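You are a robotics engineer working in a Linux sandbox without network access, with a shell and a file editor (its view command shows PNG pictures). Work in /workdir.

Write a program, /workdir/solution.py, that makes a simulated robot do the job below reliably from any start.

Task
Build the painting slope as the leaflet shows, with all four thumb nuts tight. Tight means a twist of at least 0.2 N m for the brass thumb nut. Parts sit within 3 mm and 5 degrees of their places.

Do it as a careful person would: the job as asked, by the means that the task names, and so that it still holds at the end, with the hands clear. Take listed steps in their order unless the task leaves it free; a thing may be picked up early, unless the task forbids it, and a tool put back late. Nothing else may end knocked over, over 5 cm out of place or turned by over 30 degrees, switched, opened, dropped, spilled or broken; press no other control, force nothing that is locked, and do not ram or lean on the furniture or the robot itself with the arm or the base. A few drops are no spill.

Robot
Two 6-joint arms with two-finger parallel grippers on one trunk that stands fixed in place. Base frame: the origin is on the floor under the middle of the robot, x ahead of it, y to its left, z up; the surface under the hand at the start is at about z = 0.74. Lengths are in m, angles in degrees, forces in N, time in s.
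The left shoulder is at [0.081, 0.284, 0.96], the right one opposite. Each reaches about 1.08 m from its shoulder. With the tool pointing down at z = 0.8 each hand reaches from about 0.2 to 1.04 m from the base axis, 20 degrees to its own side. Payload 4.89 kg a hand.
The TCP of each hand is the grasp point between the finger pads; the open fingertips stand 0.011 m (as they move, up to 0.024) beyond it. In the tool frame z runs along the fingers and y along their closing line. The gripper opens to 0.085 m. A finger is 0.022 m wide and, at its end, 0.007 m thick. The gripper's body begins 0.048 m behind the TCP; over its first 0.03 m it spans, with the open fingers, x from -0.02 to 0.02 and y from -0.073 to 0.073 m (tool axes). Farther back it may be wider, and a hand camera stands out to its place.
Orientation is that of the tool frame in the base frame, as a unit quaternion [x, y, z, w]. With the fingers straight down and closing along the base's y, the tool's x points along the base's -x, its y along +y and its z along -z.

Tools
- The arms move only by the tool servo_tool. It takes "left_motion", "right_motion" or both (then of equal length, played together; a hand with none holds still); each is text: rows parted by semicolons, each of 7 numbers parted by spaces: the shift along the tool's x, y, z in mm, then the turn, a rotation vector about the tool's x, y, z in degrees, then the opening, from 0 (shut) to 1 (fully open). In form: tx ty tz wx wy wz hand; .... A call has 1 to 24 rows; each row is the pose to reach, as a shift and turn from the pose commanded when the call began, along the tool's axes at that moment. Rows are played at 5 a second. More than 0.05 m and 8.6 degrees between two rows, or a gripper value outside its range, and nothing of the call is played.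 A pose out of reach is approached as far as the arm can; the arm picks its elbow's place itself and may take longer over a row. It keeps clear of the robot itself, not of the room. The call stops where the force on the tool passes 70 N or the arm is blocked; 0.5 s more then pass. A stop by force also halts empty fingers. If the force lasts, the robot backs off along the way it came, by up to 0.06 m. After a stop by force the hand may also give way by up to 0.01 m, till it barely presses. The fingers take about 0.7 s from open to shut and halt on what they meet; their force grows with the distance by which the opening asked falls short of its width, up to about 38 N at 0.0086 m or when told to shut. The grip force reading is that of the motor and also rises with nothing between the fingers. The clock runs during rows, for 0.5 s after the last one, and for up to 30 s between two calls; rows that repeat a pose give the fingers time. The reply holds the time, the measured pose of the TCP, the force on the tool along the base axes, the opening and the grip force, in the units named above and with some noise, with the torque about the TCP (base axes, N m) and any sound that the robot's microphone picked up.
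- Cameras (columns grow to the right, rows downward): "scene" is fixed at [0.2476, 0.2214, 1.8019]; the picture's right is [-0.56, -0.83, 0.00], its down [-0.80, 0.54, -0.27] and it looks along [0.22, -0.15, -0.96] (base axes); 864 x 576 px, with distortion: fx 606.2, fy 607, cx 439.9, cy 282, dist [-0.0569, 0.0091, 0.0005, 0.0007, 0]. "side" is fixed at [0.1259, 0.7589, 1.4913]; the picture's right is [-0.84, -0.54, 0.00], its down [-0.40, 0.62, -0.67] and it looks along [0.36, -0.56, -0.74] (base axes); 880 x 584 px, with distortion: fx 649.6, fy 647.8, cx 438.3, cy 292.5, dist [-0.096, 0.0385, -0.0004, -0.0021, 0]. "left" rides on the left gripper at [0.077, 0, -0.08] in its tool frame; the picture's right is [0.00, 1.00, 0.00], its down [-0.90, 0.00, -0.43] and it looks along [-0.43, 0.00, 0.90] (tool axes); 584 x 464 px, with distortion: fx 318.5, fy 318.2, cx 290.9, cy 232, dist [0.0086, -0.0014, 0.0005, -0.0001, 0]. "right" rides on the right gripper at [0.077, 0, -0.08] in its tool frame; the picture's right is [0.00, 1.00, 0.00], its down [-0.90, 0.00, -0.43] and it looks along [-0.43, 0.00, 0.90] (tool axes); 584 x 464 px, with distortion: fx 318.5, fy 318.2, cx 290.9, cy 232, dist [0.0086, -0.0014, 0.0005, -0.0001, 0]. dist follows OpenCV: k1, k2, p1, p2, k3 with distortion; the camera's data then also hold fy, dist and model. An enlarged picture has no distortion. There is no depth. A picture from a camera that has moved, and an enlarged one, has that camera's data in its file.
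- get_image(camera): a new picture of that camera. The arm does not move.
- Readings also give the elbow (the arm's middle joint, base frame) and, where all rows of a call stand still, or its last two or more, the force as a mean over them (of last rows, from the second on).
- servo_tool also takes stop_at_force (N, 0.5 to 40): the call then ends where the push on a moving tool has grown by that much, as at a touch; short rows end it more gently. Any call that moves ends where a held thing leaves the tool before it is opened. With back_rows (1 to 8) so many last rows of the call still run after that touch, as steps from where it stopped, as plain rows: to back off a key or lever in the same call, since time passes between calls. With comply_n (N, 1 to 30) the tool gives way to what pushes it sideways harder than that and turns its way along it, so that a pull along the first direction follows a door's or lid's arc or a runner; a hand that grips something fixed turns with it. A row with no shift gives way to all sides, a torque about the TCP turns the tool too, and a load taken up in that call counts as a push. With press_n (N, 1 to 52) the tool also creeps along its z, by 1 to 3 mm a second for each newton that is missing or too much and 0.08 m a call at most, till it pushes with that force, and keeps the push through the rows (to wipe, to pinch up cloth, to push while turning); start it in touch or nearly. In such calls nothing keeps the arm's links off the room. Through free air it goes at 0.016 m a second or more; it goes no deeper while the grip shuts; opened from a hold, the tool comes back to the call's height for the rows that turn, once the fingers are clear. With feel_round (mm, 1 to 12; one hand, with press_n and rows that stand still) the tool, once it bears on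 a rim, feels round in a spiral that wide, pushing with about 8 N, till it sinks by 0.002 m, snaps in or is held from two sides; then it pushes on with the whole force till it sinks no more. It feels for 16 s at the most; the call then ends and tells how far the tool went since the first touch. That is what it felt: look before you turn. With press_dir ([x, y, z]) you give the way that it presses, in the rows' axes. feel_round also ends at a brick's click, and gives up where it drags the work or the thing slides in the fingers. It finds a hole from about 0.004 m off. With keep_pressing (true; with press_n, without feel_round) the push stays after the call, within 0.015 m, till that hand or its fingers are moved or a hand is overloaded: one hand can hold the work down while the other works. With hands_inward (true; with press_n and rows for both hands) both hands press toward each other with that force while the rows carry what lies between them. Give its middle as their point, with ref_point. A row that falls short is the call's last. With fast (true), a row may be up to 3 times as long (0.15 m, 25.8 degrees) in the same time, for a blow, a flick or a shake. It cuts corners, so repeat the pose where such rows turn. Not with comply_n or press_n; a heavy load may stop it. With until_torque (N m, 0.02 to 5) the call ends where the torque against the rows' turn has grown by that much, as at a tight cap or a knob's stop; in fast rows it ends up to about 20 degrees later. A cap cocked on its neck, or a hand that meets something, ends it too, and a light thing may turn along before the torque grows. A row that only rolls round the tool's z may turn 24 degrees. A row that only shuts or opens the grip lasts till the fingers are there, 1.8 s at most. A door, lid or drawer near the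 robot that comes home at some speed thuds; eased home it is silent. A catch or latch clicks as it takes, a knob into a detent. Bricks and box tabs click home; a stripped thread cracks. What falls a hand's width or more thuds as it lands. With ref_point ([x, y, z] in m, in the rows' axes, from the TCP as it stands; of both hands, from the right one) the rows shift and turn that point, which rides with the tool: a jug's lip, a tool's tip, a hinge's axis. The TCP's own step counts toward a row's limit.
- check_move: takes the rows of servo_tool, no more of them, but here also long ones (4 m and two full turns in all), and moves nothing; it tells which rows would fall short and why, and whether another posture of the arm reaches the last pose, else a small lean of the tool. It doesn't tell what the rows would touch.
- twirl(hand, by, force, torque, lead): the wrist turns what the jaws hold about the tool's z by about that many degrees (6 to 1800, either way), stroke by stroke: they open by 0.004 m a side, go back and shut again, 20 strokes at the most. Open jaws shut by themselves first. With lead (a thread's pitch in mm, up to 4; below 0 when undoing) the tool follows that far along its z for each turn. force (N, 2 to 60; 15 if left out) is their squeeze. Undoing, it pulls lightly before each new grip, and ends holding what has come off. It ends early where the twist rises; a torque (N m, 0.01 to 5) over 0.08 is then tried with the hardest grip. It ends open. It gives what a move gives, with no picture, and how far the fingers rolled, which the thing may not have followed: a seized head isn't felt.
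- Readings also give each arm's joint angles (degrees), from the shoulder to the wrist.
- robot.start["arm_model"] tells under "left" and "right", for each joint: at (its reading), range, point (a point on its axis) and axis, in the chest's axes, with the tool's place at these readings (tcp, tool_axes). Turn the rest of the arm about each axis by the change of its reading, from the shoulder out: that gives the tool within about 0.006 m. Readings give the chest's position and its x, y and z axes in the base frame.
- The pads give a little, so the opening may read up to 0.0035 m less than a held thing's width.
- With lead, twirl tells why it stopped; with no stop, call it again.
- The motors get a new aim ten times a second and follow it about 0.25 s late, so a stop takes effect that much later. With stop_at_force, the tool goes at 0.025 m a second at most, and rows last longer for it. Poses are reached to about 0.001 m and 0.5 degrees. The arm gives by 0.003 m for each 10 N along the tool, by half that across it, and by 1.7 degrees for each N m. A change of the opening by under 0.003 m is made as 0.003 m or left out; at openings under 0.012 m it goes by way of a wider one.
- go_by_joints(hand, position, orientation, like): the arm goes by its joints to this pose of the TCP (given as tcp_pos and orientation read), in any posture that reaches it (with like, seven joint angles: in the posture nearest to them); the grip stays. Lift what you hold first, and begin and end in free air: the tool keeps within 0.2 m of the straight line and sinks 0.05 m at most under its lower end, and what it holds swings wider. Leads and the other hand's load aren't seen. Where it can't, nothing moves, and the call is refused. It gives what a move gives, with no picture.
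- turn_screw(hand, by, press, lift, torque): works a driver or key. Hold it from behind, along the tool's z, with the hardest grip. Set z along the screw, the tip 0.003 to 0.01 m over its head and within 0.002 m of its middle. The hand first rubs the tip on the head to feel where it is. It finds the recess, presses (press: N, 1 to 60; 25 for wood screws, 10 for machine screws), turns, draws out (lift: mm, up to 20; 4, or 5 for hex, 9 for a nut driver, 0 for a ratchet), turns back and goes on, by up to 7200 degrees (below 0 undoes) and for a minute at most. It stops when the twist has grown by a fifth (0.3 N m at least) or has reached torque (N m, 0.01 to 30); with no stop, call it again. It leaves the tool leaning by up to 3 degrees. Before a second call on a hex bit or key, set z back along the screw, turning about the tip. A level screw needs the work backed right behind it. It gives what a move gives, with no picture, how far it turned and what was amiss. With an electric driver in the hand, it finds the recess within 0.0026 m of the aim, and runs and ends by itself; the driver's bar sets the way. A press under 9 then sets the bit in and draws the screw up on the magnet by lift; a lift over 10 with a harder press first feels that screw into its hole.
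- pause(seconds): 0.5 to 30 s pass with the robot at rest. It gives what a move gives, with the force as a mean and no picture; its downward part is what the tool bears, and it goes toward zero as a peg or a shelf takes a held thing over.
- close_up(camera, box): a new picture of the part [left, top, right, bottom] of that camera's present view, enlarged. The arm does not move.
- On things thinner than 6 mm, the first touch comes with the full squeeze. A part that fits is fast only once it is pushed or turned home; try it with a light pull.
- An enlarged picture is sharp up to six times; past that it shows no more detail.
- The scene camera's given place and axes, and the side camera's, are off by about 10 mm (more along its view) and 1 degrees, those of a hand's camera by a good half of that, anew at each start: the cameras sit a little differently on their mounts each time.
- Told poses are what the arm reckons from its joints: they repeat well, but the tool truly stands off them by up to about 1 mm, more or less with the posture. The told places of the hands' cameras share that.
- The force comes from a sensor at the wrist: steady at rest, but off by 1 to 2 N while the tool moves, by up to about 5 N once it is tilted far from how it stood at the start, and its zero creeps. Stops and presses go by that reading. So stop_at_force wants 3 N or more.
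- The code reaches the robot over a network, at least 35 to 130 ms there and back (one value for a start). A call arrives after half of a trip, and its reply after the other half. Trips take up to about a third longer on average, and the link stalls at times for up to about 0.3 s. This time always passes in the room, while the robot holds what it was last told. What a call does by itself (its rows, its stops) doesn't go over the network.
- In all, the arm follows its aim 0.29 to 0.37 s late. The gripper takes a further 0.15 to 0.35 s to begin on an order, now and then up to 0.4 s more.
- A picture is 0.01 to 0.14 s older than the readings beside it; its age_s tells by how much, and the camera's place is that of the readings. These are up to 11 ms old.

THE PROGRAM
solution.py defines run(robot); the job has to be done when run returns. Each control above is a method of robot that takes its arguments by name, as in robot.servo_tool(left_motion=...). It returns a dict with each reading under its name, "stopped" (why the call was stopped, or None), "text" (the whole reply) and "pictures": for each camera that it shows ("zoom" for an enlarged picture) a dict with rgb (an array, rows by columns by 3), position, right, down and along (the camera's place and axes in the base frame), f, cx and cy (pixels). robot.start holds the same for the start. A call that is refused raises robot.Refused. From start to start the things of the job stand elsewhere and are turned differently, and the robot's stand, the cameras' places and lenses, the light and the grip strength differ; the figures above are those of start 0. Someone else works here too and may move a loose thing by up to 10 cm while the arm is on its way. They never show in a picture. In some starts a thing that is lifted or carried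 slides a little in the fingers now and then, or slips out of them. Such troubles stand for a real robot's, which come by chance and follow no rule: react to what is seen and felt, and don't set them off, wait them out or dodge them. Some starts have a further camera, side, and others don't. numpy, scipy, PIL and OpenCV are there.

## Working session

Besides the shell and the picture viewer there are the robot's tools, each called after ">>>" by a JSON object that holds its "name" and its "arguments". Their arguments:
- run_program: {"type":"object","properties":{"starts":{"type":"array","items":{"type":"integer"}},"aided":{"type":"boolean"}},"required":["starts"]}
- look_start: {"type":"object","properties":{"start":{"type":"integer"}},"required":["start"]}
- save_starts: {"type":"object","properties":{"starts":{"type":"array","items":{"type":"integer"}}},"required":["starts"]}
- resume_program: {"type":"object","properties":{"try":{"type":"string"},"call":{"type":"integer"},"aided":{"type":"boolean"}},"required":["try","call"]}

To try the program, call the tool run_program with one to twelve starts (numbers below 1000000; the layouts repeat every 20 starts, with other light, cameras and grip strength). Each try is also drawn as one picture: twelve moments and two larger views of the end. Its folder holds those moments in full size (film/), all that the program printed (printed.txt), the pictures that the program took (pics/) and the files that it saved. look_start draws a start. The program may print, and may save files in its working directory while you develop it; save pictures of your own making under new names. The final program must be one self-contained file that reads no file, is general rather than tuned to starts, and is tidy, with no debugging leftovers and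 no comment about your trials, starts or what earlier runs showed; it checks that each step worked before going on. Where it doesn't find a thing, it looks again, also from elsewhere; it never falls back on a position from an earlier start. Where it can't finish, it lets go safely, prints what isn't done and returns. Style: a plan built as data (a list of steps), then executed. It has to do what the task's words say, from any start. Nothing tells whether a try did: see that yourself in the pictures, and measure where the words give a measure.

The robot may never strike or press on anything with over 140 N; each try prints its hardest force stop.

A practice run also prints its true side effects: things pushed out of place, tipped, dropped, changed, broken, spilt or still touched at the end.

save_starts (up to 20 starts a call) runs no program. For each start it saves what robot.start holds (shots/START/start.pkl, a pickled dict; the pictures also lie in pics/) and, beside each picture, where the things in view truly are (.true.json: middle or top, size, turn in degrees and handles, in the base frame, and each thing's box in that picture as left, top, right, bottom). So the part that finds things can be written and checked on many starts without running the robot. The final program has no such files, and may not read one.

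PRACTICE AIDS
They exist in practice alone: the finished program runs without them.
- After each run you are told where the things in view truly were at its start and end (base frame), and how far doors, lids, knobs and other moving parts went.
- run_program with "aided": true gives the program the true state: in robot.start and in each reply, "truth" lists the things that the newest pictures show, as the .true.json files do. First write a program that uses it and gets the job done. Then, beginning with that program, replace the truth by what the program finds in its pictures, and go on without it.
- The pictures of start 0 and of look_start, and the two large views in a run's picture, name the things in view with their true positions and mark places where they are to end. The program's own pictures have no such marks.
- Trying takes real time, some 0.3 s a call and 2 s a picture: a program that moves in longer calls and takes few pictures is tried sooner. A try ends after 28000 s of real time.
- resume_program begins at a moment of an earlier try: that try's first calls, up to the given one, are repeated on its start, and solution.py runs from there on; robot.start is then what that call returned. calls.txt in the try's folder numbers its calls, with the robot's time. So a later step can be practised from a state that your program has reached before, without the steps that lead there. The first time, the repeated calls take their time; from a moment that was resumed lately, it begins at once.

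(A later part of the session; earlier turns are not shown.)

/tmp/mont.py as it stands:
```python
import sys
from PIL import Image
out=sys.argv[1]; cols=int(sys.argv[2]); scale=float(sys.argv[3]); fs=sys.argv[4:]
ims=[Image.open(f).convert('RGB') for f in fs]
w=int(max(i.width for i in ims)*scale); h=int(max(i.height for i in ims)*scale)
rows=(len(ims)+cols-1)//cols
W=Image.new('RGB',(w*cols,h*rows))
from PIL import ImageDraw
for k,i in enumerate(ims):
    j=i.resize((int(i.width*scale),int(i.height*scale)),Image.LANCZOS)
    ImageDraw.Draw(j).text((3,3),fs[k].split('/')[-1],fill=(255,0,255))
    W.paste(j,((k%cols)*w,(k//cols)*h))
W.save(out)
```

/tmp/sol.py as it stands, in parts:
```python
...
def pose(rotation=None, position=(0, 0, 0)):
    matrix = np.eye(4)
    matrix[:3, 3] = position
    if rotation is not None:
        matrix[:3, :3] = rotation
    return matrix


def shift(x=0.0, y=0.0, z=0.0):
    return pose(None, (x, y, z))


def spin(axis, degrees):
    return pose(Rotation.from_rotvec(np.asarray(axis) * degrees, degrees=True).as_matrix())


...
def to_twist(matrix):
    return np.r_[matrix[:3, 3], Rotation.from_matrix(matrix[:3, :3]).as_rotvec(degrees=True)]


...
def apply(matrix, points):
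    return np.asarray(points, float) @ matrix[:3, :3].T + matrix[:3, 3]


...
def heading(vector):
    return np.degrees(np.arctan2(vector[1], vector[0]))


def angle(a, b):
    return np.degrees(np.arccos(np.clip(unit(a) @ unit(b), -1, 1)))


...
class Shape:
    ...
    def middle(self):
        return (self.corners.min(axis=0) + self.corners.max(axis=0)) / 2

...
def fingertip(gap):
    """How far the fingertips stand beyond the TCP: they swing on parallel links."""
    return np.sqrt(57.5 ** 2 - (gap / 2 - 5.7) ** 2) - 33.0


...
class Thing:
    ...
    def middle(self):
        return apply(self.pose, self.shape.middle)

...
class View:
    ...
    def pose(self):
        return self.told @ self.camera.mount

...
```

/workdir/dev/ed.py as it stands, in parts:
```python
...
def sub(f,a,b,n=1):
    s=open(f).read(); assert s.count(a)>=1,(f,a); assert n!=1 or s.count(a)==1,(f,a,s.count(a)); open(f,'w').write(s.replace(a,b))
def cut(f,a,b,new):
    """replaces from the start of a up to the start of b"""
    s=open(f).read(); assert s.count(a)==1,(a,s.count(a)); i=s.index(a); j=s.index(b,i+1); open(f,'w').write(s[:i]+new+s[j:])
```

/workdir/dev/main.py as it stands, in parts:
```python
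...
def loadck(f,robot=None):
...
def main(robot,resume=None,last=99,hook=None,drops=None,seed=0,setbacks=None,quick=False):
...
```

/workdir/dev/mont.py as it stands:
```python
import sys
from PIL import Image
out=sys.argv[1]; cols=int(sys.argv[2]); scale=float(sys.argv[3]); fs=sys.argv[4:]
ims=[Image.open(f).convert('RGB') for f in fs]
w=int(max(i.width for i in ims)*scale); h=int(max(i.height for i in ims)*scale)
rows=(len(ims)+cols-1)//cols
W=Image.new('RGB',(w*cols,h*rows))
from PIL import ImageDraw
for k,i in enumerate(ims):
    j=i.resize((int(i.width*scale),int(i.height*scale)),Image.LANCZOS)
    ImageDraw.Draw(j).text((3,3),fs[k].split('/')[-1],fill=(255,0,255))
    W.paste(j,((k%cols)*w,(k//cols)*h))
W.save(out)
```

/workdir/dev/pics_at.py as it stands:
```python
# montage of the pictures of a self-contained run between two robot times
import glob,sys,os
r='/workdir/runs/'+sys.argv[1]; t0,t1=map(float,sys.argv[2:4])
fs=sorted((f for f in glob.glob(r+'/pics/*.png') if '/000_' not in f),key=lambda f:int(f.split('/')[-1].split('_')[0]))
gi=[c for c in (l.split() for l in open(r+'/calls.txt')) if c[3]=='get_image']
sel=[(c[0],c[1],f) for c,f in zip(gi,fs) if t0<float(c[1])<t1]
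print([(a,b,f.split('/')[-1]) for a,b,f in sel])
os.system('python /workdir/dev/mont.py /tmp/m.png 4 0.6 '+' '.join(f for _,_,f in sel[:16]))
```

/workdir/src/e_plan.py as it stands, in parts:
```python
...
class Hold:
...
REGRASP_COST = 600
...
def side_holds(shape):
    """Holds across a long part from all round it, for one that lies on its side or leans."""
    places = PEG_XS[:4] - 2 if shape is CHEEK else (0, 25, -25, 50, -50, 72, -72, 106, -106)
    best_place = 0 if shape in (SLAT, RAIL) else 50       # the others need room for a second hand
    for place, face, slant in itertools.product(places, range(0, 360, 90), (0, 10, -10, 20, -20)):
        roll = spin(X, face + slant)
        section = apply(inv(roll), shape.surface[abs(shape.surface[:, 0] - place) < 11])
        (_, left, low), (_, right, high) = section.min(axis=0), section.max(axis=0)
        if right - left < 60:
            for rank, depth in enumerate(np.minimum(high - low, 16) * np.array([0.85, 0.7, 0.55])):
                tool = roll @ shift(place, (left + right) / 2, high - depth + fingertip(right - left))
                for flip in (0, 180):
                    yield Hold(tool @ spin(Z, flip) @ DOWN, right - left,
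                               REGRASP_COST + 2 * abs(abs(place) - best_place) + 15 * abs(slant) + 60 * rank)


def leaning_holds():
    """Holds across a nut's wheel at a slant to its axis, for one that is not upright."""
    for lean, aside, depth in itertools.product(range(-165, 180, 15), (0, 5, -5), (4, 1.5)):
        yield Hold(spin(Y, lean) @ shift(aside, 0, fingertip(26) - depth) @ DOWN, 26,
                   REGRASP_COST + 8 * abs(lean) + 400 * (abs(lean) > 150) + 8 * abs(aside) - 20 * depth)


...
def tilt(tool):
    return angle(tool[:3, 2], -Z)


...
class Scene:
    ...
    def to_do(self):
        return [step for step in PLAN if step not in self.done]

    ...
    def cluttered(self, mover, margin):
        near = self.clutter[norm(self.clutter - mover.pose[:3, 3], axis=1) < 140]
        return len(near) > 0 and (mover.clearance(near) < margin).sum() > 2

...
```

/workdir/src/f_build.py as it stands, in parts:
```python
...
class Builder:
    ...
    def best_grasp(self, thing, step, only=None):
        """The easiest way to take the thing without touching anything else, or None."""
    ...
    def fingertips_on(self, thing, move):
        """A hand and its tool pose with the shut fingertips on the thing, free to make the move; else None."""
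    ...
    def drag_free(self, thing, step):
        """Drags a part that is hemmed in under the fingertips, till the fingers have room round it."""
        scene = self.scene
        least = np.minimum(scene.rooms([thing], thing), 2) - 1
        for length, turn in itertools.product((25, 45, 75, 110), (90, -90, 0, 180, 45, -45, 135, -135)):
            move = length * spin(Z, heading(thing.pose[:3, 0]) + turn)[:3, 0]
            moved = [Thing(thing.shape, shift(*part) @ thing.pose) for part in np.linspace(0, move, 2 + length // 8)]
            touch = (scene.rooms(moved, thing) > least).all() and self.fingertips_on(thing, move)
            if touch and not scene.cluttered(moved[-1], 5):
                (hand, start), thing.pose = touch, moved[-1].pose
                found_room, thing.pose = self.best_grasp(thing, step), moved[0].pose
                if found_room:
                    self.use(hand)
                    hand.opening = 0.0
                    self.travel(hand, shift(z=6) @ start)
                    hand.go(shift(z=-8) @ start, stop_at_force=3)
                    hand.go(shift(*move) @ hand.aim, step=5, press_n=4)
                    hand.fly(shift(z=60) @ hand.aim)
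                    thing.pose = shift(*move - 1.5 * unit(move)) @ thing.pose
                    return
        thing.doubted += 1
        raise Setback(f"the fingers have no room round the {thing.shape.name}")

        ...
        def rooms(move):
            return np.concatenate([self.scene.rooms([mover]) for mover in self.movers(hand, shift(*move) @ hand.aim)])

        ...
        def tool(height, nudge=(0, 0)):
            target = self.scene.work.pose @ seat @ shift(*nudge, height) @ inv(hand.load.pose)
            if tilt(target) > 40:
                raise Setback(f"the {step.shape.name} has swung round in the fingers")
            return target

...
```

```bash
cd /workdir; cat src/a_geometry.py
```

```text
"""Builds the painting slope: cheeks, tie bar, slats, rails and thumb nuts, in the leaflet's order.

Lengths are in mm and angles in degrees; a pose is a 4 x 4 matrix in the robot's base frame.
Parts are found in overview pictures, measured by fitting their edges in hand camera pictures,
set in under force stops, and checked in their places before the next step begins.
"""
import contextlib
import functools
import itertools
import re
from dataclasses import dataclass

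import cv2
import numpy as np
from scipy.spatial import ConvexHull, cKDTree
from scipy.spatial.transform import Rotation

inv, norm = np.linalg.inv, np.linalg.norm
X, Y, Z = np.eye(3)


# ---------------------------------------------------------------- poses

def pose(rotation=None, position=(0, 0, 0)):
    matrix = np.eye(4)
    matrix[:3, 3] = position
    if rotation is not None:
        matrix[:3, :3] = rotation
    return matrix


def shift(x=0.0, y=0.0, z=0.0):
    return pose(None, (x, y, z))


def spin(axis, degrees):
    return pose(Rotation.from_rotvec(np.asarray(axis) * degrees, degrees=True).as_matrix())


def from_twist(twist):
    """The pose that is a shift (three numbers) and a rotation vector (three more) away."""
    return pose(Rotation.from_rotvec(twist[3:], degrees=True).as_matrix(), twist[:3])


def to_twist(matrix):
    return np.r_[matrix[:3, 3], Rotation.from_matrix(matrix[:3, :3]).as_rotvec(degrees=True)]


def apart(a, b):
    """Distance and angle between two poses."""
    twist = to_twist(inv(a) @ b)
    return norm(twist[:3]), norm(twist[3:])


def alike(a, b, limit):
    return max(apart(a, b)) < limit


def apply(matrix, points):
    return np.asarray(points, float) @ matrix[:3, :3].T + matrix[:3, 3]


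def unit(vectors):
    return vectors / np.maximum(norm(vectors, axis=-1, keepdims=True), 1e-9)


def heading(vector):
    return np.degrees(np.arctan2(vector[1], vector[0]))


def angle(a, b):
    return np.degrees(np.arccos(np.clip(unit(a) @ unit(b), -1, 1)))


def frame(x_axis, z_axis, position=(0, 0, 0)):
    """The pose with this z axis and its x axis as near to x_axis as that allows."""
    z_axis = unit(np.asarray(z_axis, float))
    y_axis = unit(np.cross(z_axis, x_axis))
    return pose(np.c_[np.cross(y_axis, z_axis), y_axis, z_axis], position)


def circle(centre, axis, radius, count):
    across = frame(X if abs(axis[0]) < 0.9 else Y, axis)[:3, :2].T
    turns = np.linspace(0, 2 * np.pi, count, endpoint=False)
    return centre + radius * np.c_[np.cos(turns), np.sin(turns)] @ across


def corners(xs, ys, zs):
    return np.array(list(itertools.product(xs, ys, zs)), float)


# ---------------------------------------------------------------- shapes

class Shape:
    """A rigid thing: edges and round posts to look for, and the convex solids that it fills."""

    def __init__(self, name=""):
        self.name = name
        self.points = self.tangents = self.corners = np.zeros((0, 3))
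        self.marks = np.zeros(0, bool)
        self.posts, self.solids = [], []

    def trace(self, points, tangents, mark=False):
        self.points = np.r_[self.points, points]
        self.tangents = np.r_[self.tangents, np.broadcast_to(tangents, points.shape)]
        self.marks = np.r_[self.marks, np.full(len(points), mark)]

    def edge(self, a, b, mark=False):
        a, b = np.array(a, float), np.array(b, float)
        length = norm(b - a)
        if length > 4:
            places = np.linspace(1.8, length - 1.8, int(3 + length / 6))
            self.trace(a + np.outer(places, unit(b - a)), unit(b - a), mark)

    def outline(self, points, mark=False):
        for a, b in zip(points, np.roll(points, -1, axis=0)):
            self.edge(a, b, mark)

    def ring(self, centre, axis, radius, mark=False):
        points = circle(np.array(centre, float), axis, radius, int(10 + 2.5 * radius))
        self.trace(points, unit(np.cross(axis, points - centre)), mark)

    def solid(self, points):
        points = np.array(points, float)
        self.corners = np.r_[self.corners, points]
        self.solids.append(np.unique(ConvexHull(points).equations.round(5), axis=0))

    def plate(self, profile, thickness, pieces=None):
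        """A profile in x and z, drawn out along y; pieces are its convex parts."""
        faces = [[(x, side * thickness / 2, z) for x, z in profile] for side in (-1, 1)]
        for face in faces:
            self.outline(face)
        for a, b in zip(*faces):
            self.edge(a, b)
        for piece in pieces or [profile]:
            self.solid([(x, side * thickness / 2, z) for x, z in piece for side in (-1, 1)])

    def post(self, foot, axis, length, radius):
        foot = np.array(foot, float)
        self.posts.append((foot, axis, length, radius))
        self.solid(np.r_[circle(foot, axis, radius, 10),
                         circle(foot + axis * length, axis, radius, 10)])

    def add(self, other, place):
        """Takes in another shape that stands at this place."""
        turned = place[:3, :3].T
        self.points = np.r_[self.points, apply(place, other.points)]
        self.tangents = np.r_[self.tangents, other.tangents @ turned]
        self.marks = np.r_[self.marks, other.marks]
        self.corners = np.r_[self.corners, apply(place, other.corners)]
        self.posts += [(apply(place, foot), axis @ turned, *size) for foot, axis, *size in other.posts]
        self.solids += [planes @ inv(place) for planes in other.solids]

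    @property
    def surface(self):
        return np.r_[self.points, self.corners]

    @property
    def middle(self):
        return (self.corners.min(axis=0) + self.corners.max(axis=0)) / 2

    def inner(self):
        """Points at random a little under the surface."""
        points = np.random.default_rng(0).uniform(self.corners.min(axis=0), self.corners.max(axis=0), (20000, 3))
        depths = -self.clearance(points)
        return points[(depths > 1.5) & (depths < 5)][:200]

    def edges_from(self, eye):
        """Points, tangents and marks of all edges, with the posts' outlines as seen from eye."""
        points, tangents = [self.points], [self.tangents]
        for foot, axis, length, radius in self.posts:
            toward = eye - foot - axis * ((eye - foot) @ axis)
            lean = radius / max(norm(toward), radius)
            places = np.linspace(1, length - 1.5, int(3 + length / 4))
            if lean < 0.4:
                for side in (-1, 1):
                    out = lean * unit(toward) + side * np.sqrt(1 - lean ** 2) * np.cross(axis, unit(toward))
                    points.append(foot + radius * out + np.outer(places, axis))
                    tangents.append(np.tile(axis, (len(places), 1)))
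        points, tangents = np.concatenate(points), np.concatenate(tangents)
        return points, tangents, np.r_[self.marks, np.zeros(len(points) - len(self.marks), bool)]

    def hides(self, eye, points, grow=-0.15):
        """Which of the points the solids hide from eye."""
        hidden = np.zeros(len(points), bool)
        for planes in self.solids:
            outside = planes[:, :3] @ eye + planes[:, 3] - grow
            rate = (points - eye) @ planes[:, :3].T
            crossing = -outside / np.where(abs(rate) < 1e-9, 1e-9, rate)
            enters = np.where(rate < 0, crossing, 0).max(axis=1)
            leaves = np.where(rate >= 0, crossing, 1).min(axis=1)
            hidden |= enters < np.minimum(leaves, 1)
        return hidden

    def clearance(self, points):
        """How far each point is outside the solids, at least; below zero inside."""
        return np.min([(points @ planes[:, :3].T + planes[:, 3]).max(axis=1)
                       for planes in self.solids], axis=0)


def rectangle(left, right, low, high):
    return [(left, low), (right, low), (right, high), (left, high)]


SLOPE = 15.0
SPAN = 90.0                      # from the middle of a bar to each cheek
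BAR_END = 115.0
TENON_X, TENON_LENGTH = 55.0, 11.0
LOW_SEAT, SLOPE_END, CHEEK_END = 16.0, 68.0, 96.0
NOTCH_X, NOTCH_FLOOR = 13.15, 21.8
PEG_XS, PEG_LENGTH = 26.27 * np.arange(-2, 3), 7.7
STUD_X = 82.0
PEG_AXIS = spin(Y, -SLOPE)[:3, 2]


def cheek_height(x):
    return LOW_SEAT + (np.clip(x, -SLOPE_END, SLOPE_END) + SLOPE_END) * np.tan(np.radians(SLOPE))


STUD_TOPS = {-STUD_X: LOW_SEAT + 36.5, STUD_X: cheek_height(STUD_X) + 24.5}


def base_shape():
    """Origin in the middle of the top face, x up the slope."""
    shape = Shape("base")
    shape.plate(rectangle(-105, 105, -18, 0), 240)
    for x, y, z in corners((-TENON_X, TENON_X), (-SPAN, SPAN), (0,)):
        shape.outline([(x + a, y + b, z) for a, b in rectangle(-15.3, 15.3, -5.3, 5.3)], mark=True)
    return shape


def cheek_shape():
    """Origin in the middle of the underside, x toward the high end."""
    shape = Shape("cheek")
    left, right = NOTCH_X - 5.3, NOTCH_X + 5.3
    top = {x: (x, cheek_height(x)) for x in (-CHEEK_END, -SLOPE_END, left, right, SLOPE_END, CHEEK_END)}
    shape.plate([(-CHEEK_END, 0), (CHEEK_END, 0), top[CHEEK_END], top[SLOPE_END], top[right],
                 (right, NOTCH_FLOOR), (left, NOTCH_FLOOR), top[left], top[-SLOPE_END], top[-CHEEK_END]], 14,
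                [rectangle(-CHEEK_END, CHEEK_END, 0, LOW_SEAT), rectangle(left - 1, right + 1, 0, NOTCH_FLOOR),
                 [(-SLOPE_END, 0), (left, 0), top[left], top[-SLOPE_END]],
                 [(right, 0), (CHEEK_END, 0), top[CHEEK_END], top[SLOPE_END], top[right]]])
    for x in (-TENON_X, TENON_X):
        shape.plate(rectangle(x - 15, x + 15, -TENON_LENGTH, 0), 10)
    for x in PEG_XS:
        foot = np.array([x, 0, cheek_height(x)])
        shape.post(foot, PEG_AXIS, PEG_LENGTH, 2.92)
        shape.ring(foot, PEG_AXIS, 2.92)
        shape.ring(foot + PEG_AXIS * (PEG_LENGTH - 0.8), PEG_AXIS, 2.92, mark=True)
    for x, stud_top in STUD_TOPS.items():
        shape.post((x, 0, cheek_height(x)), Z, stud_top - cheek_height(x), 2.92)
        shape.ring((x, 0, stud_top - 0.8), Z, 2.92)
    return shape


def tie_shape():
    """Origin in the middle, x along it, the notches open toward -z."""
    shape = Shape("tie bar")
    inner, outer = SPAN - 7.3, SPAN + 7.3
    half = [(inner, -12), (inner, 0), (outer, 0), (outer, -12), (BAR_END, -12), (BAR_END, 12)]
    shape.plate(half + [(-x, z) for x, z in half[::-1]], 10,
                [rectangle(-BAR_END, BAR_END, 0, 12), rectangle(-inner, inner, -12, 12),
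                 rectangle(outer, BAR_END, -12, 12), rectangle(-BAR_END, -outer, -12, 12)])
    return shape


def bar_shape(name, width, thickness, hole):
    """Origin in the middle, x along it, the holes along z."""
    shape = Shape(name)
    shape.plate(rectangle(-BAR_END, BAR_END, -thickness / 2, thickness / 2), width)
    for centre in corners((-SPAN, SPAN), (0,), (-thickness / 2, thickness / 2)):
        shape.ring(centre, Z, hole / 2, mark=True)
    return shape


def nut_shape():
    """Origin in the middle of the knurled wheel, the boss toward -z."""
    shape = Shape("nut")
    shape.post((0, 0, -5), Z, 10, 12.8)
    shape.post((0, 0, -9), Z, 4, 8)
    for z, radius in ((5, 12.3), (-4.55, 12.7), (-9, 8)):
        shape.ring((0, 0, z), Z, radius)
    for z in (5, -9):
        shape.ring((0, 0, z), Z, 3.25, mark=True)
    return shape


def plate_shape(name, profile, length):
    shape = Shape(name)
    shape.plate(profile, length)
    return shape


BASE, CHEEK, TIE, NUT = base_shape(), cheek_shape(), tie_shape(), nut_shape()
SLAT = bar_shape("slat", 20, 9, 6.8)
RAIL = bar_shape("thin rail", 24, 12, 7.0)
LEDGE = bar_shape("thick ledge", 24, 24, 7.0)
MAT = plate_shape("mat", rectangle(-175, 175, -9, 0), 760)
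LEAFLET = plate_shape("leaflet", [(0, 0), (193, 0), (96.5, 265)], 420)


def symmetries(shape):
    """The turns after which a part is the same as before."""
    if shape is NUT:
        return [spin(Z, turn) for turn in range(0, 360, 15)]
    return [np.eye(4), spin(Z, 180), spin(X, 180), spin(Y, 180)][:{CHEEK: 1, TIE: 2}.get(shape, 4)]


def fingertip(gap):
    """How far the fingertips stand beyond the TCP: they swing on parallel links."""
    return np.sqrt(57.5 ** 2 - (gap / 2 - 5.7) ** 2) - 33.0


def finger_shape(gap):
    """The fingers and their links in the tool frame, when they are this far apart."""
    shape = Shape("fingers")
    face, tip = gap / 2, fingertip(gap)
    for side in (-1, 1):
        flip = np.array([1, side, 1])
        shape.solid(corners((-11, 11), (face, face + 7), (tip - 37.5, tip)) * flip)
        shape.solid(np.r_[corners((-7.5, 7.5), (face + 6, face + 13), (tip - 6,)),
                          corners((-7.5, 7.5), (face + 6, face + 16), (tip - 10, tip - 38))] * flip)
        shape.solid(corners((-14, 14), (face + 1.5, face + 31), (tip - 57, tip - 39)) * flip)
        shape.solid(np.r_[corners((-19.5, 19.5), (face + 1.5, face + 13), (tip - 39, tip - 50)),
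                          corners((-19.5, 19.5), (5, 20), (-80,))] * flip)
        shape.solid(np.r_[corners((-14, 14), (face + 20, face + 31), (tip - 46,)),
                          corners((-14, 14), (30, face + 38), (-80,))] * flip)
    return shape


@functools.cache
def hand_shape(gap):
    """The fingers with the gripper's body, its camera and the wrist."""
    shape = finger_shape(gap)
    shape.solid(np.r_[corners((-20, 20), (-45, 45), (-48,)), corners((-38, 38), (-45, 45), (-80, -150))])
    shape.solid(corners((55, 100), (-22, 22), (-72, -130)))
    shape.solid(corners((-70, -35), (-25, 25), (-80, -130)))
    shape.post((0, 0, -150), -Z, 150, 55)
    return shape
```

```bash
cd /workdir; ls runs/040_start425/pics | sed -n 1,400p | tr '\n' ' ' | cut -c1-1500; python dev/pics_at.py 040_start425 540 562;  sed -n 1,60p dev/main.py
```

```text
000_left.json 000_left.png 000_right.json 000_right.png 000_scene.json 000_scene.png 000_side.json 000_side.png 006_right.json 006_right.png 009_right.json 009_right.png 011_right.json 011_right.png 014_right.json 014_right.png 018_left.json 018_left.png 021_left.json 021_left.png 023_left.json 023_left.png 026_left.json 026_left.png 029_left.json 029_left.png 031_left.json 031_left.png 034_left.json 034_left.png 036_left.json 036_left.png 038_left.json 038_left.png 041_left.json 041_left.png 043_left.json 043_left.png 046_left.json 046_left.png 052_right.json 052_right.png 054_right.json 054_right.png 057_right.json 057_right.png 059_right.json 059_right.png 061_right.json 061_right.png 064_right.json 064_right.png 066_right.json 066_right.png 069_right.json 069_right.png 073_left.json 073_left.png 076_left.json 076_left.png 079_left.json 079_left.png 085_left.json 085_left.png 097_left.json 097_left.png 100_left.json 100_left.png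 102_left.json 102_left.png 104_left.json 104_left.png 108_right.json 108_right.png 110_right.json 110_right.png 113_right.json 113_right.png 115_right.json 115_right.png 118_right.json 118_right.png 120_right.json 120_right.png 122_right.json 122_right.png 124_right.json 124_right.png 127_right.json 127_right.png 129_right.json 129_right.png 131_right.json 131_right.png 133_right.json 133_right.png 137_left.json 137_left.png 139_left.json 139_left.png 143_left.json 143_left.png 148_left.json 148_left.png 160_right.json 160_right.png 162_right.json 
[('244', '542.2', '283_right.png'), ('246', '544.7', '286_right.png'), ('249', '552.7', '289_right.png')]
# dev driver: checkpoints between steps, resume, deliberate drops
import sys,os,pickle,json,traceback,io,time,shutil,re
os.environ['OMP_NUM_THREADS']=os.environ['OPENBLAS_NUM_THREADS']='1'
sys.path[:0]=['/workdir/dev',os.environ.get('SRC','/workdir/src')]
import f_build as B
import numpy as np
from rec import Rec
import cv2; cv2.setNumThreads(1)
SH={k:getattr(B,k) for k in('BASE','CHEEK','TIE','SLAT','RAIL','LEDGE','NUT','MAT','LEAFLET')}
SH.update({s.name+'#':s for s in B.PLAN}); ID={id(v):k for k,v in SH.items()}
class Pk(pickle.Pickler):
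    def persistent_id(s,o):
        if isinstance(o,Rec): return 'robot'
        return ID.get(id(o))
def loadck(f,robot=None):
    class U(pickle.Unpickler):
        def persistent_load(s,p): return robot if p=='robot' else SH[p]
    r=U(open(f,'rb')).load()
    for h in r[0].hands:
        h.__dict__.setdefault('misses',0)
        if len(h.evidence)==5:
            e=np.diag([0,0,0,1e3,1e3,0,0.]); k=[0,1,2,5,6]; e[np.ix_(k,k)]=h.evidence; h.evidence=e
    return r
class Stop(BaseException): pass
def dropper(prob,seed):
    """opens the fingers somewhere on the way to the seat, once a step, with the chance prob(step index)"""
    rng=np.random.default_rng(seed); seen=set(); set_in=B.Builder.set_in; travel=B.Builder.travel; armed=[0]
    def s_in(b,hand,step):
        k=B.PLAN.index(step); armed[0]=k not in seen and rng.random()<prob(k); seen.add(k); return set_in(b,hand,step)
    def trav(b,hand,target,more=()):
        if armed[0] and hand.load:
            armed[0]=0; poses=[hand.aim]
            for t in (*b.route(hand,target,more),target): poses+=B.between(poses[-1],t,10,4)
            n=rng.integers(2,len(poses)+1); hand.play(poses[1:n],stop_at_force=6)
            print('DROP',hand.load.shape.name,'%d/%d'%(n,len(poses)),(hand.pose@hand.load.pose)[:3,3],'call',b.robot.n)
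            hand.grip(hand.gap+10); hand.play([hand.aim]*2); hand.grip(0); raise B.Setback('dropped')
        return travel(b,hand,target,more)
    B.Builder.set_in=s_in; B.Builder.travel=trav
def main(robot,resume=None,last=99,hook=None,drops=None,seed=0,setbacks=None,quick=False):
    real=sys.stdout; sys.stdout=open('out.txt','w',buffering=1)
    robot=Rec(robot); t0=time.time(); start=int(re.findall(r'start(\d+)',os.getcwd())[-1])
    if drops: dropper(drops,[seed,start])
    if setbacks: B.MOST_SETBACKS=setbacks
    if resume:
        b,lost,n0=loadck('/workdir/runs/'+resume,robot); robot.n=n0
    else: b=B.Builder(robot)
    b.lost=bool(resume) and lost
    def checkpoint(b,steps,lost):
        step=steps[0] if steps else B.PLAN[-1]; k=B.PLAN.index(step)
        Pk(open('ck%d.pkl'%robot.n,'wb')).dump((b,lost,robot.n))
        print('==',k,step.name,'call',robot.n,'lost' if lost else '','real %.0f cpu %.0f'%(time.time()-t0,time.process_time())); robot.name=step.name
        if k>last: raise Stop
        if hook: hook(b,step,lost)
    B.checkpoint=checkpoint
    try:
        B.build(b); b.leave(); print('UNDONE',[s.name for s in b.scene.to_do()][:1])
    except Stop: pass
    except Exception: traceback.print_exc(file=sys.stdout)
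    sys.stdout.flush(); sys.stdout=real
```

```bash
cd /workdir; P=runs/040_start425/pics; python dev/mont.py /tmp/m.png 2 1.0 $P/283_right.png $P/286_right.png $P/289_right.png runs/040_start425/film/11_1250s.png; sed -n 246,254p runs/040_start425/calls.log | cut -c1-260
```

```text
246 601s(1.1) get_image [] {'camera': 'right'} 
247 604s(1.5) servo_tool ['right'] {} p[687.5, -55.5, 895.4] F[-0.8, -0.1, -0.1] T[0.0, -0.12, -0.01] g61.2/0N 
248 606s(2.4) servo_tool ['right'] {'stop_at_force': np.float64(4.0)} p[687.8, -55.4, 820.6] F[-0.6, -0.5, 0.2] T[0.07, -0.09, 0.02] g61.2/0N 
249 607s(0.7) get_image [] {'camera': 'right'} 
250 608s(1.0) servo_tool ['right'] {'stop_at_force': np.float64(4.0321072845532235)} p[687.8, -54.1, 807.8] F[-0.7, -0.4, 0.0] T[0.07, -0.11, 0.0] g61.2/0N 
251 609s(1.2) servo_tool ['right'] {'stop_at_force': 5} p[687.7, -52.0, 785.8] F[-0.6, -0.1, 0.6] T[0.01, -0.09, 0.02] g61.2/0N 
252 613s(3.5) servo_tool ['right'] {} p[688.7, -54.2, 791.2] F[-1.9, -8.3, 10.5] T[0.15, -0.12, 0.01] g25.0/21N 
253 615s(1.6) pause [] {'seconds': 0.5} 
254 616s(1.6) pause [] {'seconds': 0.5} 
```

View /tmp/m.png

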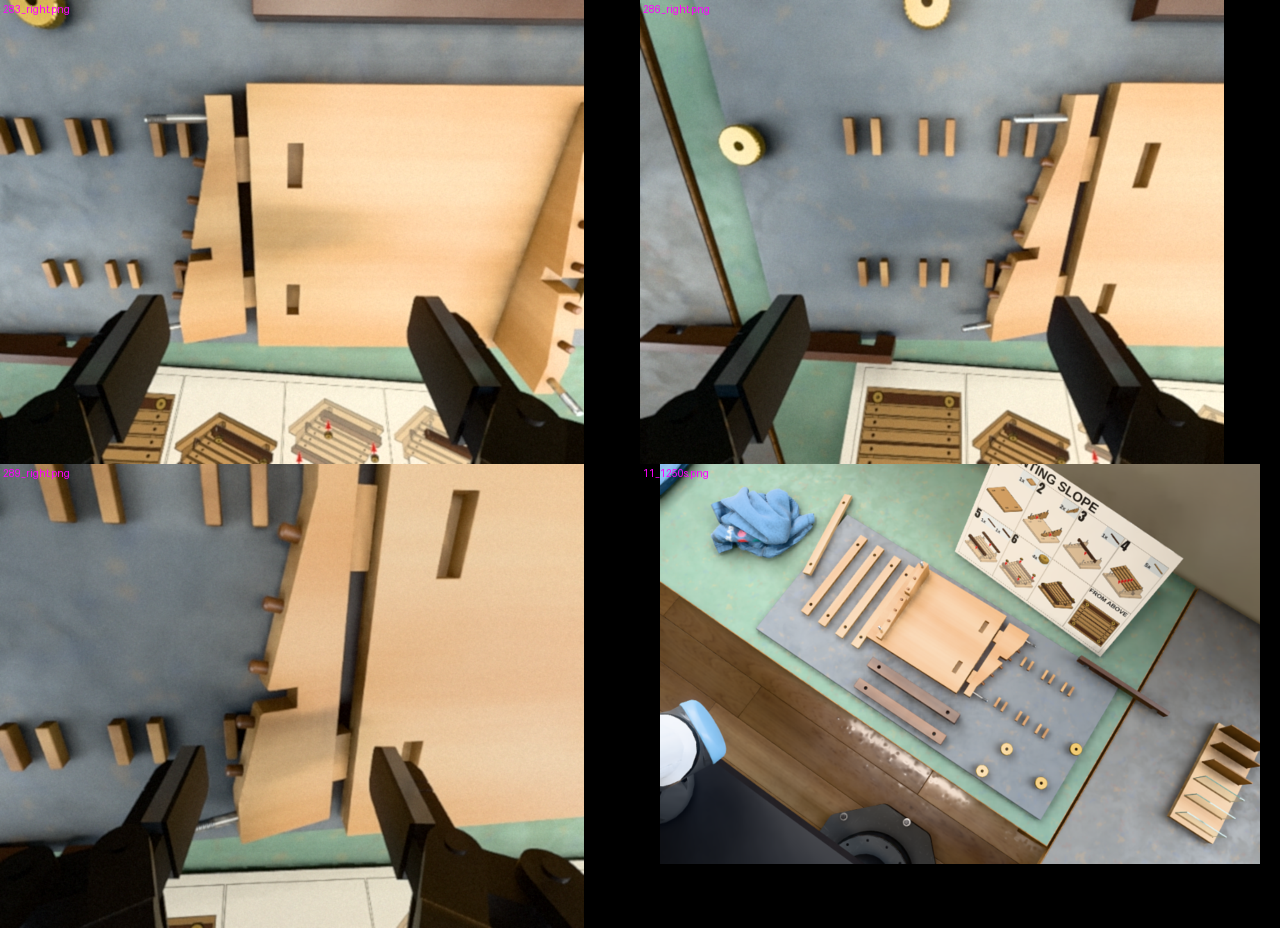

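```bash
cd /workdir; cp -r src /tmp/src_v12; cat dev/ed.py; cat > /tmp/t_h.py <<'E'
import sys; sys.path[:0]=['/workdir/dev','/workdir/src']
from main import *
from f_build import *
for shape in (CHEEK,TIE,SLAT,RAIL,LEDGE):
    rows={}
    for h in side_holds(shape):
        p=apply(inv(h.tool),shape.surface); p=p[abs(p[:,0])<11]
        tip=fingertip(h.width)
        ov=min(tip-p[p[:,1]*s>h.width/2-4,2].min() for s in(1,-1))
        t=to_twist(h.tool@DOWN)
        if abs(t[5])<1 and abs(t[4])<1 and (shape is CHEEK or t[0]==0): rows.setdefault((round(t[0]),round(t[3])),[]).append(round(ov,1))
    print(shape.name,{k:v for k,v in rows.items() if -115<k[1]<25 and (shape is not CHEEK or k[1]<-50)})
E
python /tmp/t_h.py | sed 's/np.float64//g'; cat solution.py
```

```text
A,Bv,C,D,E,F=('/workdir/src/%s.py'%n for n in 'a_geometry b_vision c_hand d_find e_plan f_build'.split())
def sub(f,a,b,n=1):
    s=open(f).read(); assert s.count(a)>=1,(f,a); assert n!=1 or s.count(a)==1,(f,a,s.count(a)); open(f,'w').write(s.replace(a,b))
def cut(f,a,b,new):
    """replaces from the start of a up to the start of b"""
    s=open(f).read(); assert s.count(a)==1,(a,s.count(a)); i=s.index(a); j=s.index(b,i+1); open(f,'w').write(s[:i]+new+s[j:])
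cheek {(-55, -90): [(7.8), (5.7), (3.6)], (-55, -80): [(6.0), (3.6), (1.2)], (-55, -100): [(4.9), (2.5), (0.1)], (-55, -70): [(0.6), (-1.8), (-4.2)], (-55, -110): [(-1.3), (-3.7), (-6.1)], (-28, -90): [(7.8), (5.7), (3.6)], (-28, -80): [(8.5), (6.1), (3.7)], (-28, -100): [(3.7), (1.3), (-1.1)], (-28, -70): [(3.5), (1.1), (-1.3)], (-28, -110): [(0.4), (-2.0), (-4.4)], (-2, -90): [(7.8), (5.7), (3.6)], (-2, -80): [(7.3), (4.9), (2.5)], (-2, -100): [(2.5), (0.1), (-2.3)], (-2, -70): [(1.2), (-1.2), (-3.6)], (-2, -110): [(0.4), (-2.0), (-4.4)], (24, -90): [(7.8), (5.7), (3.6)], (24, -80): [(6.1), (3.7), (1.3)], (24, -100): [(1.2), (-1.2), (-3.6)], (24, -70): [(-1.2), (-3.6), (-6.0)], (24, -110): [(-1.2), (-3.6), (-6.0)]}
tie bar {(0, 0): [(13.6), (11.2), (8.8)], (0, 10): [(-10.0), (-12.4), (-14.8)], (0, -10): [(-10.0), (-12.4), (-14.8)], (0, 20): [(-9.0), (-11.4), (-13.8)], (0, -20): [(-9.0), (-11.4), (-13.8)], (0, -90): [(8.5), (7.0), (5.5)], (0, -80): [(7.7), (5.6), (3.5)], (0, -100): [(7.7), (5.6), (3.5)], (0, -70): [(5.4), (3.0), (0.6)], (0, -110): [(5.4), (3.0), (0.6)]}
slat {(0, 0): [(7.6), (6.3), (4.9)], (0, 10): [(7.0), (5.2), (3.3)], (0, -10): [(7.0), (5.2), (3.3)], (0, 20): [(6.2), (3.9), (1.6)], (0, -20): [(6.2), (3.9), (1.6)], (0, -90): [(13.6), (11.2), (8.8)], (0, -80): [(12.0), (9.6), (7.2)], (0, -100): [(12.0), (9.6), (7.2)], (0, -70): [(-5.2), (-7.6), (-10.0)], (0, -110): [(-5.2), (-7.6), (-10.0)]}
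thin rail {(0, 0): [(10.2), (8.4), (6.6)], (0, 10): [(9.4), (7.0), (4.6)], (0, -10): [(9.4), (7.0), (4.6)], (0, 20): [(2.3), (-0.1), (-2.5)], (0, -20): [(2.3), (-0.1), (-2.5)], (0, -90): [(13.6), (11.2), (8.8)], (0, -80): [(-10.0), (-12.4), (-14.8)], (0, -100): [(-10.0), (-12.4), (-14.8)], (0, -70): [(-9.0), (-11.4), (-13.8)], (0, -110): [(-9.0), (-11.4), (-13.8)]}
thick ledge {(0, 0): [(13.6), (11.2), (8.8)], (0, 10): [(-10.0), (-12.4), (-14.8)], (0, -10): [(-10.0), (-12.4), (-14.8)], (0, 20): [(-9.0), (-11.4), (-13.8)], (0, -20): [(-9.0), (-11.4), (-13.8)], (0, -90): [(13.6), (11.2), (8.8)], (0, -80): [(-10.0), (-12.4), (-14.8)], (0, -100): [(-10.0), (-12.4), (-14.8)], (0, -70): [(-9.0), (-11.4), (-13.8)], (0, -110): [(-9.0), (-11.4), (-13.8)]}
import sys,os; sys.path[:0]=['/workdir/dev','/workdir/src']
import main as M
def run(robot):
    B=M.B
    if os.getcwd().endswith('635'): return M.main(robot,setbacks=2,last=5)
    seen=set(); ho=B.Builder.hand_over
    def hand_over(b,giver,step):
        if step not in seen: seen.add(step); print('FORCED LAY'); return False
        return ho(b,giver,step)
    B.Builder.hand_over=hand_over
    M.main(robot,setbacks=7,last=2,drops=lambda k:1.0,seed=5)
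```

```bash
cd /workdir; python - <<'E'
import sys; sys.path.insert(0,'dev')
from ed import *
cut(E,"""        if right - left < 60:
            for rank, depth in enumerate(""","def leaning_holds","""        for rank, depth in enumerate(np.minimum(high - low, 16) * np.array([0.85, 0.7, 0.55])):
            overlap = depth - (right - left) * np.sin(np.radians(abs(slant)))      # of the finger on the lower side
            if right - left < 60 and overlap > 2.5:
                tool = roll @ shift(place, (left + right) / 2, high - depth + fingertip(right - left))
                for flip in (0, 180):
                    yield Hold(tool @ spin(Z, flip) @ DOWN, right - left,
                               REGRASP_COST + 2 * abs(abs(place) - best_place) + 15 * abs(slant) + 60 * rank)


""")
E
sed -n '/^def side_holds/,/^def leaning/p' src/e_plan.py
cat > /tmp/t_g.py <<'E'
import sys; sys.path[:0]=['/workdir/dev','/workdir/src']
from main import *
from f_build import *
for n in (242,289,336,387,492,541):
    b,lost,_=loadck('/workdir/runs/040_start425/ck%d.pkl'%n)
    step=b.scene.to_do()[0]
    t=[t for t in b.scene.loose if t.shape is CHEEK][0]
    g=b.best_grasp(t,step)
    print(n,t.middle.round(1),angle(t.pose[:3,2],Z).round(1),g and (g.hand.side,round(g.cost),g.opening,to_twist(g.hold.tool@DOWN).round(1), tilt(t.pose@g.hold.tool)))
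E
python /tmp/t_g.py; grep -v "loose\|stays\|held\|^work \|^off\|^down\|^again\|^gap\|^way\|^insp\|^seated" runs/040_start417/out.txt | cut -c1-160
```

```text
def side_holds(shape):
    """Holds across a long part from all round it, for one that lies on its side or leans."""
    places = PEG_XS[:4] - 2 if shape is CHEEK else (0, 25, -25, 50, -50, 72, -72, 106, -106)
    best_place = 0 if shape in (SLAT, RAIL) else 50       # the others need room for a second hand
    for place, face, slant in itertools.product(places, range(0, 360, 90), (0, 10, -10, 20, -20)):
        roll = spin(X, face + slant)
        section = apply(inv(roll), shape.surface[abs(shape.surface[:, 0] - place) < 11])
        (_, left, low), (_, right, high) = section.min(axis=0), section.max(axis=0)
        for rank, depth in enumerate(np.minimum(high - low, 16) * np.array([0.85, 0.7, 0.55])):
            overlap = depth - (right - left) * np.sin(np.radians(abs(slant)))      # of the finger on the lower side
            if right - left < 60 and overlap > 2.5:
                tool = roll @ shift(place, (left + right) / 2, high - depth + fingertip(right - left))
                for flip in (0, 180):
                    yield Hold(tool @ spin(Z, flip) @ DOWN, right - left,
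                               REGRASP_COST + 2 * abs(abs(place) - best_place) + 15 * abs(slant) + 60 * rank)


def leaning_holds():
242 [663.9 -58.1 764.5] 76.1 None
289 [664.1 -46.1 762.6] 80.4 None
336 [666.5 -37.7 758.7] 85.6 None
387 [665.1 -31.6 757.3] 89.8 ('right', 2295, np.float64(42.2089084520484), array([-28.3,  23. ,  21.2, -80. ,   0. ,   0. ]), np.float64(9.836829742284014))
492 [665.5 -31.6 756.5] 89.9 None
541 [667.  -23.5 756.3] 89.5 None
== 0 cheek 1 call 0 lost real 0 cpu 1
calibrated 12 0.93 [-1.04  4.14  0.32  0.14 -0.13  0.38] [730.72  37.66 765.89  -0.68   0.62 -89.38]
calibrated 12 0.92 [ 3.53  5.15  1.69 -0.4   0.39  0.03] [731.24  36.64 765.22  -0.68   0.6  -89.46]
== 0 cheek 1 call 55  real 155 cpu 33
grasp right 554.25 True 26 [20.    0.   33.49  0.    0.    0.  ] 1.59 0.23
DROP cheek 35/43 [821.49  38.22 874.27] call 69
cheek 1: dropped
== 0 cheek 1 call 72 lost real 204 cpu 35
== 0 cheek 1 call 111  real 287 cpu 49
cheek 1: in place
== 1 cheek 2 call 116  real 298 cpu 49
grasp right 515.39 True 26 [20.    0.   33.49  0.    0.    0.  ] 1.61 0.25
DROP cheek 7/29 [644.16 -93.09 814.07] call 131
cheek 2: dropped
== 1 cheek 2 call 134 lost real 326 cpu 50
== 1 cheek 2 call 204  real 500 cpu 92
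cheek 2: no cheek is in sight
== 1 cheek 2 call 204 lost real 500 cpu 92
== 1 cheek 2 call 274  real 658 cpu 129
cheek 2: no cheek is in sight
== 1 cheek 2 call 274 lost real 658 cpu 129
== 1 cheek 2 call 344  real 782 cpu 164
grasp left 1960.32 False 47.37 [-28.27 -22.54  17.69  90.     0.     0.  ] 1.81 34.52
cheek 2: the fingers met something beside the cheek
== 1 cheek 2 call 354 lost real 802 cpu 165
== 1 cheek 2 call 393  real 865 cpu 178
grasp left 1966.77 False 29.54 [-54.54  -4.9   38.61  10.     0.     0.  ] 1.83 45.61
FORCED LAY
laid [639.59 175.41 792.97] 1.65
grasp left 498.81 True 26 [20.    0.   33.49  0.    0.    0.  ] 0.56 0.22
cheek 2: in place
== 2 tie bar call 433  real 945 cpu 186
grasp right 418.01 True 22 [ 28.   -0.   20.5   0.    0.  180. ] 1.62 0.32
DROP tie bar 21/40 [ 685.25 -116.39  875.28] call 447
tie bar: dropped
== 2 tie bar call 450 lost real 976 cpu 188
== 2 tie bar call 488  real 1036 cpu 206
grasp right 2033.56 False 37.37 [106.    20.95  -3.69  -0.   137.89 115.7 ] 1.62 13.2
FORCED LAY
laid [659.68 176.53 759.95] 35.0
grasp left 1711.36 False 36.0 [-50.    20.65  -0.    -0.   127.28 127.28] 1.71 1.39
tie bar: in place
== 3 slat 1 call 545  real 1166 cpu 217
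```

```bash
cd /workdir; cat > /tmp/t_g.py <<'E'
import sys; sys.path[:0]=['/workdir/dev','/workdir/src']
from main import *
from f_build import *
for n in (242,289,336,492,541):
    b,lost,_=loadck('/workdir/runs/040_start425/ck%d.pkl'%n)
    step=b.scene.to_do()[0]; scene=b.scene
    thing=[t for t in b.scene.loose if t.shape is CHEEK][0]
    least = np.minimum(scene.rooms([thing], thing), 2) - 1
    print(n,len(scene.clutter),heading(thing.pose[:3,0]))
    for length, turn in itertools.product((25, 45, 75, 110), (90, -90, 0, 180, 45, -45, 135, -135)):
        move = length * spin(Z, heading(thing.pose[:3, 0]) + turn)[:3, 0]
        moved = [Thing(thing.shape, shift(*part) @ thing.pose) for part in np.linspace(0, move, 2 + length // 8)]
        ok=(scene.rooms(moved, thing) > least).all()
        if not ok: continue
        touch = b.fingertips_on(thing, move)
        cl=scene.cluttered(moved[-1], 5)
        thing.pose=moved[-1].pose; g=b.best_grasp(thing,step); thing.pose=moved[0].pose
        print('  ',length,turn,bool(touch),cl,g and round(g.cost))
        if touch and not cl and g: break
E
python /tmp/t_g.py; grep -n "def clutter" -A14 src/d_find.py
```

```text
242 631 0.1608458312042636
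   25 -90 True True 1774
   25 0 True True None
   25 180 True True None
   25 -45 True True 1780
   25 -135 True True 1771
   45 -90 True True 1771
   45 0 True True None
   45 180 True True None
   45 -45 True True 1782
   45 -135 True True 1765
   75 -90 True True 1767
   75 180 True True None
   75 -135 True True 1756
   110 -90 True True 1762
   110 180 True True None
289 412 1.1462762417388108
   25 -90 True True 1788
   25 0 True True None
   25 180 True True None
   25 -45 True True 1790
   25 -135 True True 1782
   45 -90 True True 1791
   45 0 True True None
   45 180 True True None
   45 -45 True True 1796
   45 -135 True True 1782
   75 -90 True True 1798
   75 -45 True True 1823
   75 -135 True True 1800
   110 -90 True True 1805
336 414 1.9059564506617706
   25 -90 True True 1735
   25 0 True True None
   25 180 True True None
   25 -45 True True 1780
   25 -135 True True 1772
   45 -90 True True 1739
   45 0 True True None
   45 -45 True True 1744
   45 -135 True True 1793
   75 -90 True True 1787
   75 -45 True True 1753
   75 -135 True True 1729
   110 -90 True True 1753
492 439 1.8639907430496336
   25 -90 True True 1913
   25 0 True False None
   25 180 True False None
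   25 -45 True True 1958
   25 -135 True True 1949
   45 -90 True True 1910
   45 0 True False None
   45 -45 True True 1920
   45 -135 True True 1904
   75 -90 True True 1945
   75 -45 True True 1922
   75 -135 True True 1895
   110 -90 True True 1900
541 471 0.9750096036885928
   25 -90 True True 1954
   25 0 True False None
   25 180 True False None
   25 -45 True True 1960
   25 -135 True True 1951
   45 -90 True True 1912
   45 0 True False None
   45 -45 True True 1922
   45 -135 True True 1945
   75 -90 True True 1907
   75 -45 True True 1924
   75 -135 True True 1897
   110 -90 True True 1902
220:    def clutter(self):
221-        """Points on low wooden things that have not been carved out, such as the parts' holders."""
222-        wood = self.stuff[:, :, 4, :2].max(axis=-1) > 215
223-        return GRID_CORNER + np.c_[np.argwhere(wood), np.full(wood.sum(), 4)] * GRID_STEP
224-
225-    def sightings(self, patterns, count):
226-        """Rough things, the likeliest first; what is carved out meanwhile no longer counts."""
227-        found = [(pattern, place[None]) for pattern in patterns for place in self.search(pattern, count)]
228-        while found:
229-            scores = [self.score(*sighting)[0] for sighting in found]
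230-            pattern, ((*position, turn, rise),) = found.pop(np.argmax(scores))
231-            if max(scores) > 0.08:
232-                yield Thing(pattern.shape, shift(*position) @ spin(Z, turn) @ spin(Y, -rise) @ pattern.rest)
233-
234-
```

```bash
cd /workdir; python - <<'E'
import sys; sys.path.insert(0,'dev')
from ed import *
sub(F,"""        for length, turn in itertools.product((25, 45, 75, 110), (90, -90, 0, 180, 45, -45, 135, -135)):
""","""        turns = 90, -90, 0, 180, 45, -45, 135, -135
        for mind_clutter, length, turn in itertools.product((True, False), (25, 45, 75, 110), turns):
""")
sub(F,"if touch and not scene.cluttered(moved[-1], 5):","if touch and not (mind_clutter and scene.cluttered(moved[-1], 5)):")
E
cat > solution.py <<'E'
import sys,os; sys.path[:0]=['/workdir/dev','/workdir/src']
import main as M
def run(robot):
    M.main(robot,resume='040_start425/ck242.pkl',setbacks=7,last=2)
E
sed -n 240,244p runs/040_start425/calls.txt; sed -n 240,243p runs/040_start425/calls.log | cut -c1-150
```

```text
240 523.4 s get_image
241 526.0 s servo_tool
242 526.0 s get_image
243 542.1 s servo_tool
244 542.2 s get_image
240 571s(0.7) get_image [] {'camera': 'right'} 
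241 573s(1.1) servo_tool ['right'] {} p[647.6, 14.0, 931.3] F[-0.8, -0.8, -0.1] T[0.09, -0.11, -0.01] g85.0/0N 
242 573s(0.7) get_image [] {'camera': 'right'} 
243 598s(7.0) servo_tool ['right'] {} p[633.0, 11.6, 899.5] F[-0.6, -0.3, -0.1] T[0.04, -0.08, 0.0] g85.0/0N 
```

>>> {"name": "resume_program", "arguments": {"try": "040_start425", "call": 242}}

```text
start 425: the program ran to its end; ended at 920 s after 171 calls; force stops 0; side effects: none; picture: runs/041_start425/film.png
truly, at the start (base frame, m): slope base middle [0.665, 0.105, 0.758], turned -90.0 degrees; sloping cheek middle [0.65, -0.07, 0.793], turned -90.0 degrees; sloping cheek middle [0.65, -0.125, 0.793], turned -90.0 degrees; notched tie bar middle [0.777, -0.274, 0.761], turned 91.0 degrees; beech slat middle [0.64, 0.268, 0.753], turned 0.0 degrees; beech slat middle [0.64, 0.317, 0.753], turned 0.0 degrees; beech slat middle [0.64, 0.366, 0.753], turned 0.0 degrees; beech slat middle [0.64, 0.415, 0.753], turned 0.0 degrees; beech slat middle [0.716, 0.493, 0.753], turned 13.0 degrees; thick ledge middle [0.515, 0.105, 0.761], turned -90.0 degrees; thin rail middle [0.462, 0.105, 0.755], turned -90.0 degrees; brass thumb nut middle [0.5, -0.23, 0.756], turned 90.0 degrees; brass thumb nut middle [0.453, -0.113, 0.756], turned -177.0 degrees; brass thumb nut middle [0.601, -0.256, 0.756], turned 178.0 degrees; brass thumb nut middle [0.52, -0.132, 0.756], turned 159.0 degrees; grey drawing board middle [0.61, 0.11, 0.748], turned -90.0 degrees
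truly, at the end (base frame, m): slope base middle [0.665, 0.105, 0.758], turned -90.0 degrees; sloping cheek middle [0.664, 0.196, 0.8], turned -90.0 degrees; sloping cheek middle [0.665, 0.015, 0.8], turned -90.0 degrees; notched tie bar middle [0.678, 0.105, 0.789], turned 90.0 degrees; beech slat middle [0.64, 0.268, 0.753], turned 0.0 degrees; beech slat middle [0.64, 0.317, 0.753], turned 0.0 degrees; beech slat middle [0.64, 0.366, 0.753], turned 0.0 degrees; beech slat middle [0.64, 0.415, 0.753], turned 0.0 degrees; beech slat middle [0.716, 0.494, 0.753], turned 13.0 degrees; thick ledge middle [0.515, 0.105, 0.761], turned -90.0 degrees; thin rail middle [0.462, 0.105, 0.755], turned -90.0 degrees; brass thumb nut middle [0.5, -0.23, 0.756], turned 90.0 degrees; brass thumb nut middle [0.453, -0.113, 0.756], turned -177.0 degrees; brass thumb nut middle [0.601, -0.256, 0.756], turned 178.0 degrees; brass thumb nut middle [0.52, -0.132, 0.756], turned 159.0 degrees; grey drawing board middle [0.61, 0.11, 0.748], turned -90.0 degrees
```

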